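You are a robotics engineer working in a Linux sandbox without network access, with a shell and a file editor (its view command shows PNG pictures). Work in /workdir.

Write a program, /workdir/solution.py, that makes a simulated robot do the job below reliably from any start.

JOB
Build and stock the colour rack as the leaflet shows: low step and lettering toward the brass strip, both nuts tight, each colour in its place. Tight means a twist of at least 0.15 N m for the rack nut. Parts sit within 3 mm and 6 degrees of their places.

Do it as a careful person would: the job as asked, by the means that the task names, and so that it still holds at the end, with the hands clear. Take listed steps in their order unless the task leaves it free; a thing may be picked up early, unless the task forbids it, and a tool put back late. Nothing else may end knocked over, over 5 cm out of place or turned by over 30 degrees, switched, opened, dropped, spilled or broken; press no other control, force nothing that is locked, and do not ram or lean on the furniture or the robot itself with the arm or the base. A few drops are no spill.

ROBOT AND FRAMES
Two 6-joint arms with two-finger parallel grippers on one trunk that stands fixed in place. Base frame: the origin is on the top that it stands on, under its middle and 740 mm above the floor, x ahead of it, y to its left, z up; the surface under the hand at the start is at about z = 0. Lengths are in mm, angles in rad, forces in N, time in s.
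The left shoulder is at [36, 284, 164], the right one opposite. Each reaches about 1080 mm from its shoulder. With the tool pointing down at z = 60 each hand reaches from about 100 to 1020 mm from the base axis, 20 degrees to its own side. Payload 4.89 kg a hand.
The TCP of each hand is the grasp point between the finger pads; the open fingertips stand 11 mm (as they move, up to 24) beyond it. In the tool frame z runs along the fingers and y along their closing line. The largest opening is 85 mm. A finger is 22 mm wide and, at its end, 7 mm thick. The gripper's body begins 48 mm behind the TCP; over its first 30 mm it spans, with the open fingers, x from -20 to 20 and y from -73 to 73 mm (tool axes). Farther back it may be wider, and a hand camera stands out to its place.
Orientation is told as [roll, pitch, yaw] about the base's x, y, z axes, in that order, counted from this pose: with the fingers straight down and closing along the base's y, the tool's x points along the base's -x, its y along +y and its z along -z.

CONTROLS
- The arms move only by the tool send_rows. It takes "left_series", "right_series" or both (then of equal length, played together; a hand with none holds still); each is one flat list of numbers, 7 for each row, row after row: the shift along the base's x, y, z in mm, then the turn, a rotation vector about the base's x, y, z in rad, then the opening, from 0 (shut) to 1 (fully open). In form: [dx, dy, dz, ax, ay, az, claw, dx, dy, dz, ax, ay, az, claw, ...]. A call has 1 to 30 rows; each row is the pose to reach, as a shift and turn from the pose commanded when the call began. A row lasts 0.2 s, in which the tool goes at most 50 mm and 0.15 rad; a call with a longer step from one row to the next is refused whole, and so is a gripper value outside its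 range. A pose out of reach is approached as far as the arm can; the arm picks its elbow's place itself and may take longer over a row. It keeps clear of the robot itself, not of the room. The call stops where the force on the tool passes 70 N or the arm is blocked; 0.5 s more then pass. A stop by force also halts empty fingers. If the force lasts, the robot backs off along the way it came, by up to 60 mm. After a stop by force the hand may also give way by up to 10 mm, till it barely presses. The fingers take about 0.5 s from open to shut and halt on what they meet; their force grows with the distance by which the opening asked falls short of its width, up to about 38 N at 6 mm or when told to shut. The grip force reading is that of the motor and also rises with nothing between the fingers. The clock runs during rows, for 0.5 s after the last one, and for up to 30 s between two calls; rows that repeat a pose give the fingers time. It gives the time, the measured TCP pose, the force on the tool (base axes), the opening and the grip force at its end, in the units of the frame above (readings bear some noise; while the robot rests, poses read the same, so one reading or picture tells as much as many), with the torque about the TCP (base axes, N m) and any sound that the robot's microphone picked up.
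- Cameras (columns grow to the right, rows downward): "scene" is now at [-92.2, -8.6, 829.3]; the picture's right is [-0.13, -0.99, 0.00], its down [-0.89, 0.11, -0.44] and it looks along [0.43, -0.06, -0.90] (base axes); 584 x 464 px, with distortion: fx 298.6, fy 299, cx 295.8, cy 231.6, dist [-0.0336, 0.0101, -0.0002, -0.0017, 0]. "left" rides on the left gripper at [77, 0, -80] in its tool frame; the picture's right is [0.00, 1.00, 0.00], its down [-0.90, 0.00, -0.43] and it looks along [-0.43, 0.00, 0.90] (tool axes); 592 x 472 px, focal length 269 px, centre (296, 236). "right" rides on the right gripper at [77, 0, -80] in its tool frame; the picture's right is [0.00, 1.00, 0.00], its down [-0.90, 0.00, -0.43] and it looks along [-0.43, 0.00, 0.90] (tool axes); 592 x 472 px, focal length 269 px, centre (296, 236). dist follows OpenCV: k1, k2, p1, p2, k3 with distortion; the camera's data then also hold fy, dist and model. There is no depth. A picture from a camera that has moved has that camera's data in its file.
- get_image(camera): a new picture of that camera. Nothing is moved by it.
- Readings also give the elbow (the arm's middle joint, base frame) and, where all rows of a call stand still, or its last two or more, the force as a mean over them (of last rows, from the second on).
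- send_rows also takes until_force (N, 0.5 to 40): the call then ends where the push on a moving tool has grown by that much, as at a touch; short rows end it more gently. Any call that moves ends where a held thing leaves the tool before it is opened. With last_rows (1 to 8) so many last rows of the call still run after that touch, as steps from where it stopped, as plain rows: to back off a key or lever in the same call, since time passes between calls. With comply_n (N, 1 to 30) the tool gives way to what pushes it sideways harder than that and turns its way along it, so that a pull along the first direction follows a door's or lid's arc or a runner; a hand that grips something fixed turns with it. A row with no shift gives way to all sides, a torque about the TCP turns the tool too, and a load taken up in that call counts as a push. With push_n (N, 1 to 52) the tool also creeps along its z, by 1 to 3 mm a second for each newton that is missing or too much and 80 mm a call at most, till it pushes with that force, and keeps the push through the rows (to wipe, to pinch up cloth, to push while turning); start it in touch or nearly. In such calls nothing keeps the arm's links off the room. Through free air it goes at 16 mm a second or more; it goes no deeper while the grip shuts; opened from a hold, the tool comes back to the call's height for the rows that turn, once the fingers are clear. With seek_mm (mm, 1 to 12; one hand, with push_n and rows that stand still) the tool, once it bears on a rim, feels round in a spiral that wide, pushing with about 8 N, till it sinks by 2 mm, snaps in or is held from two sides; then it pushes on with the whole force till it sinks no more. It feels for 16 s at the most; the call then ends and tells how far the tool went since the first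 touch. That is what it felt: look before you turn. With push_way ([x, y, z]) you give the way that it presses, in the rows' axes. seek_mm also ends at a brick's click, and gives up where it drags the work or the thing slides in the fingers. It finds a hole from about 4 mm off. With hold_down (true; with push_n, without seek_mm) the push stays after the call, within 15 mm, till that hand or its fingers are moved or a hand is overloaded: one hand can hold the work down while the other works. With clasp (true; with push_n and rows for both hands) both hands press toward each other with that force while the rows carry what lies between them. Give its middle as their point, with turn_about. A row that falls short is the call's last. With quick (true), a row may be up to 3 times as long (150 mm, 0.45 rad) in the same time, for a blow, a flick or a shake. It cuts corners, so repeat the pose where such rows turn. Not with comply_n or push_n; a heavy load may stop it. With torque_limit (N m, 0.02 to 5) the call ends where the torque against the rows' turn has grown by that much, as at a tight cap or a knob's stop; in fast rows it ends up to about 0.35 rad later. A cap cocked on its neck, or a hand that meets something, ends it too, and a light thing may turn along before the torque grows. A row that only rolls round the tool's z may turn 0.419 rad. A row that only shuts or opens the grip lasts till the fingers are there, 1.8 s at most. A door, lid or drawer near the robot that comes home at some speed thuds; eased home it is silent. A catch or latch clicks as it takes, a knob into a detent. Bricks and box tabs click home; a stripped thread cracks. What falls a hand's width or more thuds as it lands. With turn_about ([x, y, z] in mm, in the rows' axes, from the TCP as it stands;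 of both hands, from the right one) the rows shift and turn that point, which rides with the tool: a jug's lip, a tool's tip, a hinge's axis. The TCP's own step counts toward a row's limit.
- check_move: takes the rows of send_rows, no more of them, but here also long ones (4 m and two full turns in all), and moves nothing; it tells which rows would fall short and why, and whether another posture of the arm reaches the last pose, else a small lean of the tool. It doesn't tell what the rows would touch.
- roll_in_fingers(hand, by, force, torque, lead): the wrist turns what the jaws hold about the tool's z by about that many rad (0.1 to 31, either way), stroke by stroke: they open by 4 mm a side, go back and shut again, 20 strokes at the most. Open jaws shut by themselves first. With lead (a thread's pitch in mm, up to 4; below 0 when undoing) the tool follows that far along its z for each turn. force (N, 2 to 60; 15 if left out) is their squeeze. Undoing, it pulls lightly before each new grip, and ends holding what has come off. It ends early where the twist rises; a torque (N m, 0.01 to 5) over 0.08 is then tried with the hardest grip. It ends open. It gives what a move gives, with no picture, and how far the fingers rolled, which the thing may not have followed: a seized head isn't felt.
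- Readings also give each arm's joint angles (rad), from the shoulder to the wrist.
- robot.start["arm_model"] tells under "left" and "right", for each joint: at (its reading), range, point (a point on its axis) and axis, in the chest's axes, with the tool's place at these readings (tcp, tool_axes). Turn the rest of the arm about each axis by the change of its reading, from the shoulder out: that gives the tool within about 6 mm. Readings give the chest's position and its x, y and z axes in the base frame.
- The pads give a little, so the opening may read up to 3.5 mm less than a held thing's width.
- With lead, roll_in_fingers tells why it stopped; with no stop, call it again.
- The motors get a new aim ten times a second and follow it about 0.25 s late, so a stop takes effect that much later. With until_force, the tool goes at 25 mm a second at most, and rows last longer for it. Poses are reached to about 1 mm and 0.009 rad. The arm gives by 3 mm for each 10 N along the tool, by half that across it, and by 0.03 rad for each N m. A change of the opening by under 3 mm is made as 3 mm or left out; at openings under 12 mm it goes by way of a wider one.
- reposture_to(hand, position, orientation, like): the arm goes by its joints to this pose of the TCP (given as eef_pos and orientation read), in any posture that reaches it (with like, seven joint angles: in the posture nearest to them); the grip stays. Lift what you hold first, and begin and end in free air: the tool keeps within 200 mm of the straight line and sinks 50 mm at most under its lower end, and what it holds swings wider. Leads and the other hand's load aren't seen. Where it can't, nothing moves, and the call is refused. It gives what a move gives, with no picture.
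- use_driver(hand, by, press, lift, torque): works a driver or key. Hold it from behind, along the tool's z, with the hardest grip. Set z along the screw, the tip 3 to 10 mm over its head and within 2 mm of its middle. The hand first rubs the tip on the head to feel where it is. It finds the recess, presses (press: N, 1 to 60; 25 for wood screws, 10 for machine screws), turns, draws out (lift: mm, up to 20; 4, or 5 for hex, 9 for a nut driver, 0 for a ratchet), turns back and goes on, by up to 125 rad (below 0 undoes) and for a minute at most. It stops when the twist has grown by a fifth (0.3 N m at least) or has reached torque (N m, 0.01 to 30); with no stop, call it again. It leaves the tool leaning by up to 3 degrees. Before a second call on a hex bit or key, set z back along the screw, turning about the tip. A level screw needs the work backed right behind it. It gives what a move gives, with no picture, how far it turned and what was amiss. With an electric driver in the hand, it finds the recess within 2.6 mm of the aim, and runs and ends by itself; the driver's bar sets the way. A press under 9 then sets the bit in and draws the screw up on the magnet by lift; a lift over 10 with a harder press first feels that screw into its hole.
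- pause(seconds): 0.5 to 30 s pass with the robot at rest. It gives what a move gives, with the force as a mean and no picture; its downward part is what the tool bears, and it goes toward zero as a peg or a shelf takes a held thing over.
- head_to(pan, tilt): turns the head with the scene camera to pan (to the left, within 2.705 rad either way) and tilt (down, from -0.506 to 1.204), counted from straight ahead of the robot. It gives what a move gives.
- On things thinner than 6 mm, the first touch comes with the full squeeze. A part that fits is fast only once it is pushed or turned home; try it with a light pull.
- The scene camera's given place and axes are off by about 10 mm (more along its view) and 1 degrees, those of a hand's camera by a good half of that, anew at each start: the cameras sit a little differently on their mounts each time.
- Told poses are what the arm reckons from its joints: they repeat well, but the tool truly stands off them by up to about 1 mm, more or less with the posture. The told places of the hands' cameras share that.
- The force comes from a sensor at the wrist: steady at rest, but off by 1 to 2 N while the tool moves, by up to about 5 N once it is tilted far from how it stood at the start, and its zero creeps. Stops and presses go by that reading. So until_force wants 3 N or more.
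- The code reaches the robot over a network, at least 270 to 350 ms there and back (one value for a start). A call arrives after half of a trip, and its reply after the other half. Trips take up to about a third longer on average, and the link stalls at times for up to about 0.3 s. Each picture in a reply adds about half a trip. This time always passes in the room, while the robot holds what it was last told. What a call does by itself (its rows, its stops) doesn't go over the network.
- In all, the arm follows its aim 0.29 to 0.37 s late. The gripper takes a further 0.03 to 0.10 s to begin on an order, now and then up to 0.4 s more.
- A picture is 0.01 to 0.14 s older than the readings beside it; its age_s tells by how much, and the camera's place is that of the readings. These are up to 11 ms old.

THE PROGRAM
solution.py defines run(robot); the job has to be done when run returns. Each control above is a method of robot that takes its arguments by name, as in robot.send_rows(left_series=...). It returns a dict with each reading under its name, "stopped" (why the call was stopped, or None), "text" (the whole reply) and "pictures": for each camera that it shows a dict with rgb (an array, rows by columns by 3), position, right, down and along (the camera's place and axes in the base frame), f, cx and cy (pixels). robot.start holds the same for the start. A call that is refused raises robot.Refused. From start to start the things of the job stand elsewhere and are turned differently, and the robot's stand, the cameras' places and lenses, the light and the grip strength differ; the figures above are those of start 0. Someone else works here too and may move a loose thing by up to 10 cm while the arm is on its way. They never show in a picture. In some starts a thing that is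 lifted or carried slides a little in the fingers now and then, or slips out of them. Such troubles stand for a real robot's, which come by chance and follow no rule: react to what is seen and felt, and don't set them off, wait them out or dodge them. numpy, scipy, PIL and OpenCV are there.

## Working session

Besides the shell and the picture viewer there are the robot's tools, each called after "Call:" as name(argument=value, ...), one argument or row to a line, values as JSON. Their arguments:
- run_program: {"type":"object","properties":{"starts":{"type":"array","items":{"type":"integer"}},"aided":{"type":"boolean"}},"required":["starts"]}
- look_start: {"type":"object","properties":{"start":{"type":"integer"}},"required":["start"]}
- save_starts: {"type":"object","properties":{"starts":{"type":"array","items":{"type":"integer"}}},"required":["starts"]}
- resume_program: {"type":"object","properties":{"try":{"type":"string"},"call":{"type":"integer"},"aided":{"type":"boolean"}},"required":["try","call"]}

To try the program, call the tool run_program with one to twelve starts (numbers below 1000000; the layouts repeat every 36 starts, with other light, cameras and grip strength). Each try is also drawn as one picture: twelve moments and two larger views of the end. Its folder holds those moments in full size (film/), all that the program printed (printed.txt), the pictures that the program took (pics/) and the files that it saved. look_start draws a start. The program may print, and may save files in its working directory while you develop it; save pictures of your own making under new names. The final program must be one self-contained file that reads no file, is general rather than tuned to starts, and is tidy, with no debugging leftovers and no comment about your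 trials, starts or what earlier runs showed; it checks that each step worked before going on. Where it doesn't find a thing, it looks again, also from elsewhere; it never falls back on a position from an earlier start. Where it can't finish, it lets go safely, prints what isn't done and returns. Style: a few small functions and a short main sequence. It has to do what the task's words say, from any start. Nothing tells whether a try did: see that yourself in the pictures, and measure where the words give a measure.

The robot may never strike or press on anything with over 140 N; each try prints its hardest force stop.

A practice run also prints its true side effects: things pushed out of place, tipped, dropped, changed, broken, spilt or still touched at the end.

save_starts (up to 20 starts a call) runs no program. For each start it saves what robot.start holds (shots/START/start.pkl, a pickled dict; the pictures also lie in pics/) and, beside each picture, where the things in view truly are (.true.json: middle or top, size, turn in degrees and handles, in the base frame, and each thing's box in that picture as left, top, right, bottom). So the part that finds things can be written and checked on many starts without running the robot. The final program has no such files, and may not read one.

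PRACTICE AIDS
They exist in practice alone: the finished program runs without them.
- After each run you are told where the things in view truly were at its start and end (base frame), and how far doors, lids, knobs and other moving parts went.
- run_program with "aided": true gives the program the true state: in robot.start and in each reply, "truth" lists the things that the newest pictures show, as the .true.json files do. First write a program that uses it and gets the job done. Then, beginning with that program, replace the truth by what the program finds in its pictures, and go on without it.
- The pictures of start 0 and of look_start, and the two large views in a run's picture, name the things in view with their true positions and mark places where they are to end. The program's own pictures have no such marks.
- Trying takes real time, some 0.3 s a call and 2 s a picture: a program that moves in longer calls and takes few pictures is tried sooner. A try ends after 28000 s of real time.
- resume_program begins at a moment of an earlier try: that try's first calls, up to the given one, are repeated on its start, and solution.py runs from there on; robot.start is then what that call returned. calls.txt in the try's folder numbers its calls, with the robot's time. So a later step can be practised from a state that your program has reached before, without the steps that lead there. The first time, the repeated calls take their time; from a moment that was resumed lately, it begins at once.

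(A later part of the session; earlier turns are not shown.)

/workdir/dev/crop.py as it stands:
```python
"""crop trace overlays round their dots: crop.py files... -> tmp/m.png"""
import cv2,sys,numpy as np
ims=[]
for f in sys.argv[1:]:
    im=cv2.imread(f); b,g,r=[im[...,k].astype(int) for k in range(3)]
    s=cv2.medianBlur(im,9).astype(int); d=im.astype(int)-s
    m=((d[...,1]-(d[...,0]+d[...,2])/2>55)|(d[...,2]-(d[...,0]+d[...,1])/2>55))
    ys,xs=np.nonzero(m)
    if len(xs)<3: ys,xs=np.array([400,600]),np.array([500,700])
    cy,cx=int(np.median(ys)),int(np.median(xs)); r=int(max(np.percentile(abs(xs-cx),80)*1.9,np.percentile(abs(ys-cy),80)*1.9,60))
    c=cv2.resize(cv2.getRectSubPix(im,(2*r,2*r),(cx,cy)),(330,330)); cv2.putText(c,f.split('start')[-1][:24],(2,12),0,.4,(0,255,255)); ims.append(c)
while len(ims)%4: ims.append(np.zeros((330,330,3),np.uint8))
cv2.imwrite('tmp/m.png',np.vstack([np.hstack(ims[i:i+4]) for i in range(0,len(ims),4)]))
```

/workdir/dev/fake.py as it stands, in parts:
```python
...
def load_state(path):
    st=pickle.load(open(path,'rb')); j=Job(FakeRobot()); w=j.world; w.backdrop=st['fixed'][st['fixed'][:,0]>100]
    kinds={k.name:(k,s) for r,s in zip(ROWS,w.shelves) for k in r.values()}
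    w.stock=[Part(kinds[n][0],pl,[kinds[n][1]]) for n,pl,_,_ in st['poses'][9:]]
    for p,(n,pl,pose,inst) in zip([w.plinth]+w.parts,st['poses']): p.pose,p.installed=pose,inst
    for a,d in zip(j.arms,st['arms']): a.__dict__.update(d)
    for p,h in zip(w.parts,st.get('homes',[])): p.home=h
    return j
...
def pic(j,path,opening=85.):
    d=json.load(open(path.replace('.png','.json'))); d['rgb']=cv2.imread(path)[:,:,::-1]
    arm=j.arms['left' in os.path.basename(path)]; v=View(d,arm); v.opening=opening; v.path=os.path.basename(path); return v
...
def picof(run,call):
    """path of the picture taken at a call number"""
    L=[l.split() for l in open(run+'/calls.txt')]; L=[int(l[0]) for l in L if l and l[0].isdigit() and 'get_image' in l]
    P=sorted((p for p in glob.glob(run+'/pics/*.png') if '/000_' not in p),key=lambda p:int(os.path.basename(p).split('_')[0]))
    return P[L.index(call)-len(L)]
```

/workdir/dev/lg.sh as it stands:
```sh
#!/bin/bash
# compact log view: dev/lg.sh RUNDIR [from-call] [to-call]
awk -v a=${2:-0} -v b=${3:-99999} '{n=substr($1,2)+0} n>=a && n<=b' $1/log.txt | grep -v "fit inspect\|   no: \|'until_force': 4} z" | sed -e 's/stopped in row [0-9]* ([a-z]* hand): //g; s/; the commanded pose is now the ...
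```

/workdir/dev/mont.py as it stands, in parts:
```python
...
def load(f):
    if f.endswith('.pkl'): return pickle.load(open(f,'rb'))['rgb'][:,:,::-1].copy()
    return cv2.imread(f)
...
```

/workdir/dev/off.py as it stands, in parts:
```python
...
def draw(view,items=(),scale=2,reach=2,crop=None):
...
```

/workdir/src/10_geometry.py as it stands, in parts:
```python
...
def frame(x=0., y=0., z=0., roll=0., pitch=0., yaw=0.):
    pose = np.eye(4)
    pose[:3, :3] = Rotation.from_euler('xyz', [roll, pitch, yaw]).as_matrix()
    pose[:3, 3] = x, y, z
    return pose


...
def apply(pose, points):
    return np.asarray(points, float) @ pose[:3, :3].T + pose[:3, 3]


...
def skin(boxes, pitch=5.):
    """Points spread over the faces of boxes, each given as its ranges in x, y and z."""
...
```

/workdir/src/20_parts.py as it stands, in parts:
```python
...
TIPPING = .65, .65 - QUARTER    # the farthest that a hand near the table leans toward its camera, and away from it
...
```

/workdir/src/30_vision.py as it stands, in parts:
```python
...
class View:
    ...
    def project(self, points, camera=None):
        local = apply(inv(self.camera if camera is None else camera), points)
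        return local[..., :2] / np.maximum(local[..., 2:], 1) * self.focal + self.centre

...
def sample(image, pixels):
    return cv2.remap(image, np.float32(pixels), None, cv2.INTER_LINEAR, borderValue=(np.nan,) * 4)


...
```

Call:
run_program(
  starts=[1,2,7],
  aided=true,
)

```text
start 1: the program ran to its end; ended at 1907 s after 908 calls; force stops 0; side effects: none; picture: runs/032_start1/film.png
truly, at the start (base frame, mm): marble plinth middle [402.0, -186.0, 9.0], turned -90.0 degrees; stepped side middle [337.0, 75.0, 62.0], turned -93.0 degrees; stepped side middle [334.0, 23.0, 62.0], turned -93.0 degrees; rack shelf middle [368.0, -366.0, 6.0], turned 0.0 degrees; rack shelf middle [311.0, -442.0, 6.0], turned 0.0 degrees; rack shelf middle [379.0, -603.0, 6.0], turned -48.0 degrees; back board middle [596.0, -447.0, 69.0], turned -106.0 degrees; gold glitter pot middle [71.0, -116.0, 13.0], turned -180.0 degrees; pink glitter pot middle [148.0, -205.0, 13.0], turned -10.0 degrees; silver glitter pot middle [131.0, -136.0, 13.0], turned 127.0 degrees; teal glitter pot middle [271.0, -268.0, 13.0], turned 100.0 degrees; black powder jar middle [287.0, 215.0, 21.0], turned -153.0 degrees; beige powder jar middle [484.0, 53.0, 21.0], turned -5.0 degrees; purple powder jar middle [250.0, -153.0, 21.0], turned 171.0 degrees; yellow powder jar middle [193.0, 34.0, 21.0], turned 6.0 degrees; red lacquer bottle middle [411.0, 142.0, 34.0], turned -108.0 degrees
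truly, at the end (base frame, mm): marble plinth middle [402.0, -186.0, 9.0], turned -90.0 degrees; stepped side middle [406.0, -300.0, 64.0], turned -89.0 degrees; stepped side middle [403.0, -72.0, 64.0], turned -89.0 degrees; rack shelf middle [235.0, -309.0, 6.0], turned -48.0 degrees; rack shelf middle [348.0, -188.0, 44.0], turned 90.0 degrees; rack shelf middle [395.0, -187.0, 72.0], turned -89.0 degrees; back board middle [596.0, -447.0, 69.0], turned -106.0 degrees; gold glitter pot middle [71.0, -116.0, 13.0], turned -180.0 degrees; pink glitter pot middle [128.0, -188.0, 13.0], turned -50.0 degrees; silver glitter pot middle [131.0, -136.0, 13.0], turned 127.0 degrees; teal glitter pot middle [269.0, -240.0, 13.0], turned 123.0 degrees; black powder jar middle [287.0, 215.0, 21.0], turned -153.0 degrees; beige powder jar middle [484.0, 53.0, 21.0], turned -5.0 degrees; purple powder jar middle [250.0, -153.0, 21.0], turned 171.0 degrees; yellow powder jar middle [193.0, 34.0, 21.0], turned 6.0 degrees; red lacquer bottle middle [411.0, 142.0, 34.0], turned -108.0 degrees
The shelf: the right hand did not arrive: stopped in row 10 (right hand): the held thing left the tool; the commanded pose is now the measured one.
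The shelf: it is out of reach.
The shelf: it is not where it was seen.
The shelf: it is not where it was seen.
The shelf: it is not where it was seen.
The shelf: the right hand did not arrive: stopped in row 4 (right hand): the force on the tool changed by as much as was asked; the commanded pose now lies on the row's line, as far along as the tool got.
The shelf: it is not where it was seen.
The shelf: it is out of reach.
The shelf: it is out of reach.
The shelf: it is out of reach.
The shelf: it is out of reach.
The shelf: it is not where it was seen.
The shelf: it is out of reach.
The shelf: it is not where it was seen.
The shelf: it is out of reach.
Not in the rack: shelf, nut, nut, back board, red bottle, orange bottle, green bottle, blue bottle, black jar, beige jar, purple jar, yellow jar, gold pot, pink pot, silver pot, teal pot

start 2: the program ran to its end; ended at 1648 s after 718 calls; force stops 0; side effects: none; picture: runs/032_start2/film.png
truly, at the start (base frame, mm): marble plinth middle [364.0, -128.0, 9.0], turned -85.0 degrees; stepped side middle [279.0, 177.0, 62.0], turned -80.0 degrees; stepped side middle [288.0, 125.0, 62.0], turned -80.0 degrees; rack shelf middle [316.0, -310.0, 6.0], turned 0.0 degrees; rack shelf middle [292.0, -396.0, 6.0], turned -2.0 degrees; rack shelf middle [203.0, -527.0, 6.0], turned 176.0 degrees; back board middle [508.0, -434.0, 69.0], turned -82.0 degrees; gold glitter pot middle [139.0, -130.0, 13.0], turned 150.0 degrees; pink glitter pot middle [76.0, -254.0, 13.0], turned -169.0 degrees; silver glitter pot middle [81.0, -116.0, 13.0], turned -125.0 degrees; teal glitter pot middle [114.0, -25.0, 13.0], turned 22.0 degrees; black powder jar middle [269.0, 258.0, 21.0], turned 120.0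 degrees; beige powder jar middle [285.0, 372.0, 21.0], turned -20.0 degrees; purple powder jar middle [404.0, 79.0, 21.0], turned 91.0 degrees; yellow powder jar middle [359.0, 264.0, 21.0], turned -71.0 degrees; red lacquer bottle middle [159.0, 363.0, 34.0], turned -140.0 degrees
truly, at the end (base frame, mm): marble plinth middle [364.0, -128.0, 9.0], turned -85.0 degrees; stepped side middle [377.0, -242.0, 64.0], turned -86.0 degrees; stepped side middle [359.0, -14.0, 64.0], turned -86.0 degrees; rack shelf middle [311.0, -132.0, 44.0], turned 94.0 degrees; rack shelf middle [358.0, -129.0, 72.0], turned -85.0 degrees; rack shelf middle [405.0, -125.0, 99.0], turned 95.0 degrees; back board middle [438.0, -122.0, 139.0], turned -86.0 degrees; gold glitter pot middle [304.0, -57.0, 56.0], turned 154.0 degrees; pink glitter pot middle [309.0, -107.0, 56.0], turned -165.0 degrees; silver glitter pot middle [312.0, -157.0, 56.0], turned -121.0 degrees; teal glitter pot middle [316.0, -207.0, 56.0], turned -154.0 degrees; black powder jar middle [351.0, -54.0, 92.0], turned 125.0 degrees; beige powder jar middle [355.0, -104.0, 92.0], turned -16.0 degrees; purple powder jar middle [359.0, -153.0, 92.0], turned 141.0 degrees; yellow powder jar middle [364.0, -203.0, 92.0], turned -66.0 degrees; red lacquer bottle middle [400.0, -50.0, 133.0], turned 67.0 degrees
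The back board: it is not where it was seen.
The rack is built and stocked.

start 7: the program ran to its end; ended at 1413 s after 640 calls; force stops 0; side effects: none; picture: runs/032_start7/film.png
truly, at the start (base frame, mm): marble plinth middle [401.0, -70.0, 9.0], turned -90.0 degrees; stepped side middle [339.0, 181.0, 62.0], turned -90.0 degrees; stepped side middle [339.0, 129.0, 62.0], turned -90.0 degrees; rack shelf middle [262.0, -256.0, 6.0], turned 5.0 degrees; rack shelf middle [276.0, -344.0, 6.0], turned 6.0 degrees; rack shelf middle [287.0, -491.0, 6.0], turned -167.0 degrees; back board middle [595.0, -348.0, 69.0], turned -109.0 degrees; gold glitter pot middle [246.0, -116.0, 13.0], turned -108.0 degrees; pink glitter pot middle [266.0, 2.0, 13.0], turned -151.0 degrees; silver glitter pot middle [144.0, 182.0, 13.0], turned 121.0 degrees; teal glitter pot middle [212.0, 1.0, 13.0], turned 16.0 degrees; black powder jar middle [175.0, 249.0, 21.0], turned -95.0 degrees; beige powder jar middle [292.0, 368.0, 21.0], turned -43.0 degrees; purple powder jar middle [503.0, 173.0, 21.0], turned -70.0 degrees; yellow powder jar middle [103.0, 295.0, 21.0], turned 89.0 degrees; red lacquer bottle middle [380.0, 291.0, 34.0], turned 168.0 degrees
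truly, at the end (base frame, mm): marble plinth middle [401.0, -70.0, 9.0], turned -90.0 degrees; stepped side middle [405.0, -184.0, 64.0], turned -90.0 degrees; stepped side middle [403.0, 44.0, 64.0], turned -90.0 degrees; rack shelf middle [347.0, -70.0, 44.0], turned -90.0 degrees; rack shelf middle [394.0, -70.0, 72.0], turned -90.0 degrees; rack shelf middle [441.0, -70.0, 99.0], turned 91.0 degrees; back board middle [474.0, -70.0, 139.0], turned -90.0 degrees; gold glitter pot middle [347.0, 5.0, 56.0], turned -108.0 degrees; pink glitter pot middle [347.0, -45.0, 56.0], turned -151.0 degrees; silver glitter pot middle [348.0, -95.0, 56.0], turned 121.0 degrees; teal glitter pot middle [348.0, -145.0, 56.0], turned 16.0 degrees; black powder jar middle [392.0, 5.0, 92.0], turned -95.0 degrees; beige powder jar middle [393.0, -45.0, 92.0], turned -43.0 degrees; purple powder jar middle [394.0, -95.0, 92.0], turned -70.0 degrees; yellow powder jar middle [394.0, -144.0, 92.0], turned -2.0 degrees; red lacquer bottle middle [440.0, 6.0, 133.0], turned 169.0 degrees
The rack is built and stocked.
```

```bash
cd /workdir && grep -n "====\|!!\|CATCH\|RUB\|lower: False\|HELD" runs/032_start[27]/log.txt | sed 's/  */ /g; s/runs.032_start//; s/.log.txt:[0-9]*://' | cut -c1-150 | grep -v "====" | head -60; n=$(grep -m1 "left the tool" runs/032_start1/log.txt | sed 's/^\[\([0-9]*\).*/\1/'); W=190 dev/lg.sh runs/032_start1 $((n-22)) $((n+260)) | head -50
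```

```text
2[297 473s] HELD 0.97 [-2.43 -0.1 0.55 0. -0.1 -0. ]
2[369 929s] !! pick it is not where it was seen
2[446 1088s] HELD 0.70 [-4.75 0. -1.02 -0. -0.03 0. ]
7[278 466s] CATCH [ 0.2 -0.59 25.16] F [0.3, -0.6, -1.6] M [0.02, 0.03, -0.01]
7[279 468s] RUB [-1.5 1.51 21.86] F [0.4, -0.2, -1.8] M [-0.02, -0.08, 0.05]
7[280 470s] RUB [ 0.9 -0.49 13.56] F [-3.8, -0.3, -1.1] M [-0.01, 0.04, -0.06]
7[281 472s] RUB [-0.6 1.51 6.86] F [-0.1, -0.1, -1.8] M [-0.03, -0.02, -0.01]
7[282 474s] RUB [-0.8 -2.69 0.46] F [-1.2, 0.3, 0.4] M [-0.19, -0.11, -0.03]
7[367 947s] HELD 0.88 [-3.62 0. 1.35 -0. 0. 0. ]
7[377 963s] CATCH [ 0.5 0.01 12.35] F [0.0, -0.5, -1.4] M [0.04, 0.0, -0.02]
7[378 965s] RUB [-1.2 0.31 6.55] F [4.0, 1.2, -1.0] M [-0.14, -0.25, 0.01]
7[379 966s] RUB [1.3 0.01 1.45] F [0.3, -1.1, -0.4] M [-0.08, -0.13, 0.0]
[139 308s] lower: True calls 2 [ 0.08 -0.29 -0.12] F [-0.1, 0.1, 1.1]
[145 317s] fit fit_rack plinth right agree 0.92 [ 0.01 -0.21 -0.27] [0. 0. 1.]
[145 317s] seated [-0.09 -0.57 0. 0. 0. 0.04]
[145 317s] ==== part 2 shelf
[148 327s] plan right hand [ 366.91 -366.83 30.82 0. 0. 1.57] w 18.4 goal [ 346.71 -187.88 68.97 0. 0. 0.01]
[149 327s] fit fit_level shelf right agree 0.97 [-0.16 0.92 0. ] [ 0. 0. -0.]
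[151 329s] fit fit_level shelf right agree 0.66 [-0.08 0.28 0. ] [ 0. 0. -1.]
[154 333s] fit fit_level shelf right agree 0.59 [0.37 0. 0. ] [0. 0. 1.]
[155 335s] picked, opening 18.0 F [-0.7, 0.2, 2.0]
[159 342s] send_rows {} z 264.2 F [0.2, 0.3, 0.3] open 8.8 the held thing left the tool {} 
[159 342s] !! insert the right hand did not arrive: the held thing left the tool
[171 362s] find shelf True (array([ 338.92, -264.08, 10.65]), 'tilt 0.10')
[180 382s] fit shelf right agree 0.33 [ 0.72 -3.1 -4.65] [194. -86. 36.]
[180 382s] fit fit_level shelf right agree 0.36 [-0.04 -0.72 -0. ] [-0. 0. -6.]
[183 394s] !! plan it is out of reach
[187 406s] bias jump right [-0.03 0.75 -1.1 ]
[193 418s] find shelf False (array([ 339. , -261.19, 6.32]), 'tilt 0.19')
[221 477s] find shelf False (array([ 339. , -261.19, 6.32]), 'tilt 0.19')
[221 477s] find shelf False (array([ 339. , -261.19, 6.32]), 'tilt 0.19')
[253 578s] find shelf False (array([ 339. , -261.19, 6.32]), 'tilt 0.19')
[253 578s] find shelf True (array([ 360.08, -438.71, 11.51]), 'tilt 0.04')
[265 624s] fit shelf right agree 0.66 [ 0.36 -3.64 -6.22] [-35. 20. -21.]
[265 624s] fit fit_level shelf right agree 0.04 [-0.39 0.36 -0. ] [ 0. 0. 11.]
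[272 647s] plan right hand [ 360.28 -441.79 24.09 -0. 0. 0.02] w 44 goal [ 346.71 -187.88 62.23 0. 0. -1.56]
[273 647s] fit fit_level shelf right agree 0.32 [-8.3 -0.2 -0. ] [ 0. 0. -10.]
[273 647s] !! pick it is not where it was seen
[285 668s] find shelf True (array([ 310.05, -443.01, 5.5 ]), 'tilt 0.00')
[335 711s] plan right hand [ 350.05 -442.67 24.09 0. 0. 0.01] w 44 goal [ 347.19 -227.88 62.23 0. 0. -1.56]
[336 711s] fit fit_level shelf right agree 0.00 [-0. -0. -0.] [-0. 0. -0.]
[336 711s] !! pick it is not where it was seen
[348 732s] find shelf False (array([ 310.05, -443.01, 5.5 ]), 'tilt 0.00')
[377 794s] find shelf False (array([ 310.05, -443.01, 5.5 ]), 'tilt 0.00')
[377 794s] find shelf False (array([ 310.05, -443.01, 5.5 ]), 'tilt 0.00')
[409 893s] find shelf False (array([ 310.05, -443.01, 5.5 ]), 'tilt 0.00')
[409 893s] find shelf True (array([ 310.62, -442.76, 7.54]), 'tilt 0.02')
```

View /workdir/runs/032_start1/film.png

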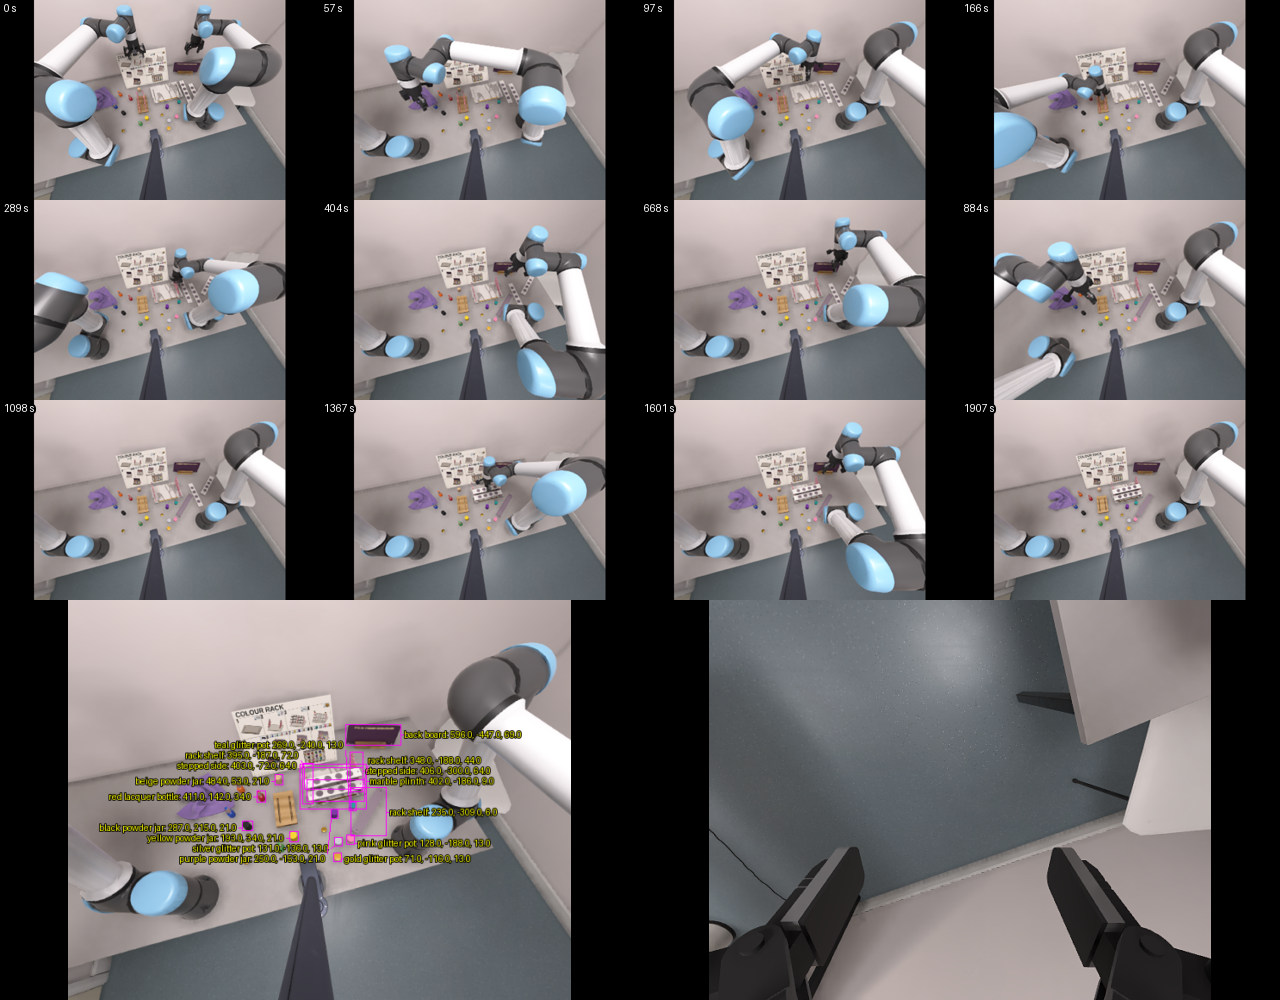

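```bash
cd /workdir
cat > tmp/t5.py <<'EOF'
exec(open('dev/fake.py').read())
run='runs/032_start1'; j=load_state(run+'/state02.pkl')
L=[int(l.split()[0]) for l in open(run+'/calls.txt') if 'get_image' in l and 160<int(l.split()[0])<172]; print(L)
P=frame(235,-309,5.5,np.pi,0,np.radians(-48))@frame(z=-5.5)
V=[pic(j,picof(run,c)) for c in L]
d=pickle.load(open('runs/029_start4/drop02.pkl','rb')); j2=load_state('runs/025_start4/state02.pkl'); V2=[pic(j2,picof('runs/029_start4',c)) for c in d['close']]
T=d['truth']; P2=frame(*T['centre'],np.pi,0,np.radians(T['yaw']))@frame(z=-5.5)
for v,p in [(v,P) for v in V]+[(v,P2) for v in V2]:
    rgb=np.nanmedian(sample(v.rgb,v.project(apply(p,skin([((-100,100),(-12,12),(0,0))])))[None])[0],0); print(rgb,cv2.cvtColor(np.float32(rgb[None,None]),cv2.COLOR_RGB2HSV))
cv2.imwrite('tmp/m.png',np.hstack([draw(v,scale=1) for v in (V[0],V[1],V2[0])]))
EOF
python3 tmp/t5.py
```

```text
[165, 168, 171]
[1.015 0.979 1.049] [[[270.297   0.067   1.049]]]
[1.184 1.157 1.233] [[[261.296   0.062   1.233]]]
[0.904 0.833 0.917] [[[290.605   0.092   0.917]]]
[0.786 0.72  0.793] [[[294.135   0.092   0.793]]]
[0.88  0.815 0.899] [[[286.309   0.093   0.899]]]
```

View /workdir/tmp/m.png

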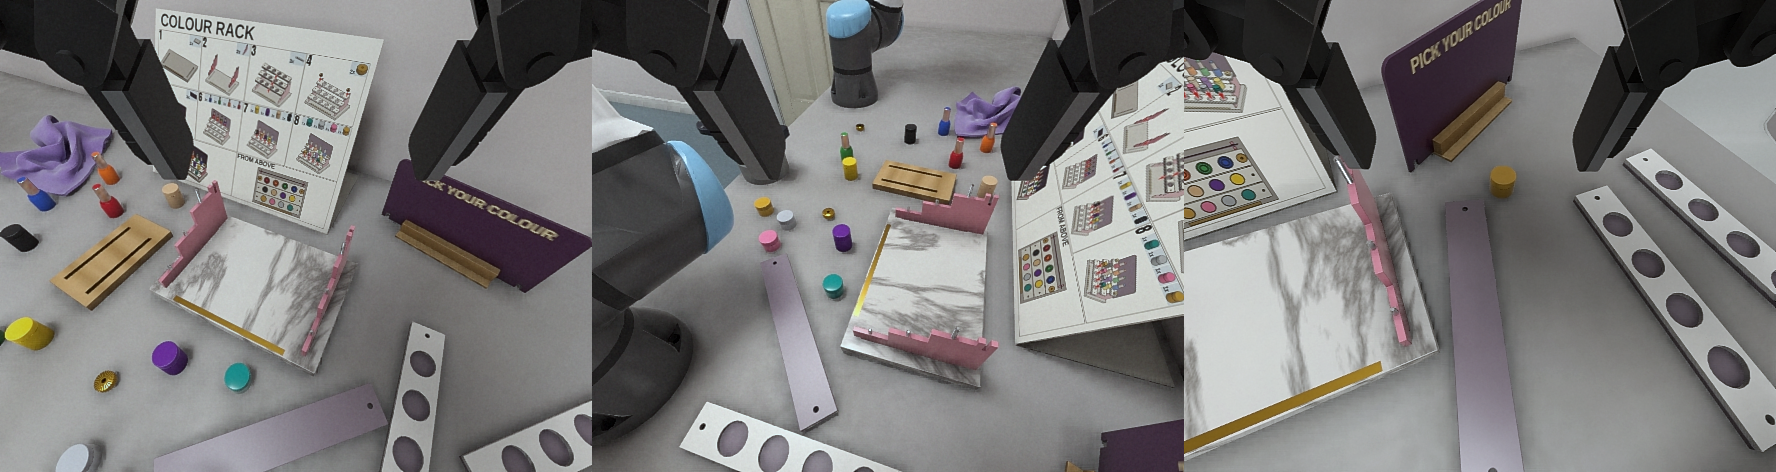

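```bash
cd /workdir && W=150 dev/lg.sh runs/032_start2 283 300 | head -14; W=150 dev/lg.sh runs/032_start2 358 450 | head -24; python3 dev/crop.py runs/032_start2/f0369*.jpg runs/032_start2/f0297*held*.jpg runs/032_start2/f0446*held*.jpg; awk '/====/{split($1,a,"[");n=a[2]; printf "%d:%d ", $5, n}' runs/032_start2/log.txt
```

```text
[283 447s] fit fit_level shelf right agree 0.73 [-0.16 0.19 0. ] [0. 0. 1.]
[286 451s] fit fit_level shelf right agree 0.73 [ 0.18 -0.26 0. ] [ 0. 0. -0.]
[287 453s] picked, opening 44.0 F [0.7, 0.1, 1.0]
[294 467s] fit fit_rack plinth right agree 0.93 [ 0.07 0.09 -0.05] [0. 0. 0.]
[297 473s] fit fit_held shelf right agree 0.97 [-2.43 -0.1 0.55] [ 0. -101. -0.]
[297 473s] HELD 0.97 [-2.43 -0.1 0.55 0. -0.1 -0. ]
[300 481s] lower: True calls 2 [0.1 0.02 0.68] F [-0.9, -0.2, 0.6]
[358 897s] fit fit_rack plinth left agree 0.97 [-0.65 -0.14 0.09] [0. 0. 1.]
[358 897s] seated [ 0.3 -0.77 -0. 0. 0. -0. ]
[358 897s] ==== part 7 back board
[366 927s] plan right hand [ 507.75 -433.85 123.61 0.02 0. -1.42] w 4 goal [ 437.52 -121.87 194.13 0. 0. -1.49]
[367 927s] fit fit_level back board right agree 0.82 [-0.79 0.83 0. ] [ 0. 0. -5.]
[369 929s] fit fit_level back board right agree 0.74 [ 0.55 -5.37 0. ] [-0. 0. 2.]
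[369 929s] !! pick it is not where it was seen
[381 951s] find back board True (array([ 508.8 , -433.2 , 70.35]), 'tilt 0.03')
[388 975s] plan right hand [ 506.97 -433.64 124.96 -0.03 -0. 1.72] w 4 goal [ 437.52 -121.87 194.13 0. 0. 1.65]
[389 975s] fit fit_level back board right agree 0.84 [-0.28 1.83 0. ] [-0. 0. 2.]
[391 978s] fit fit_level back board right agree 0.78 [-0.12 0.01 0. ] [ 0. 0. -1.]
[394 984s] picked, opening 4.0 F [-0.5, -0.4, 0.5]
[399 992s] fit fit_rack plinth right agree 0.97 [0.17 0.02 0.73] [ 0. 0. -0.]
[408 1026s] fit fit_held back board left agree 0.66 [-1.06 0. 0.45] [ 0. -5. -0.]
[414 1039s] lower: True calls 2 [-0.17 -0.05 1.21] F [-0.3, -0.6, 1.1]
[420 1049s] fit fit_rack plinth right agree 0.99 [-0.09 -0.07 -0.71] [ 0. 0. -1.]
[420 1049s] seated [ 0.29 1.61 -0. 0. 0. -0.3 ]
[420 1049s] ==== part 8 red bottle
[427 1061s] plan right hand [165.63 361.64 68.98 0. -0.45 2.75] w 17.5 goal [390.97 -50.2 168.48 0. -0.45 0.08]
[428 1061s] fit fit_level red bottle right agree 0.98 [ 0.65 -1.41 0. ] [0. 0. 0.]
[430 1063s] fit fit_level red bottle right agree 1.00 [-0.48 -0.19 0. ] [0. 0. 0.]
[433 1068s] fit fit_level red bottle right agree 0.64 [-1.17 0.66 0. ] [0. 0. 0.]
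[434 1070s] picked, opening 17.2 F [0.1, -0.2, 3.6]
[446 1088s] fit fit_rack plinth right agree 0.92 [-0.42 0.07 -0.14] [ 0. 0. -0.]
0:72 1:105 2:140 3:166 4:245 5:306 6:330 7:358 8:420 9:453 10:492 11:514 12:541 13:562 14:583 15:604 16:625 17:646 18:672 19:693 
```

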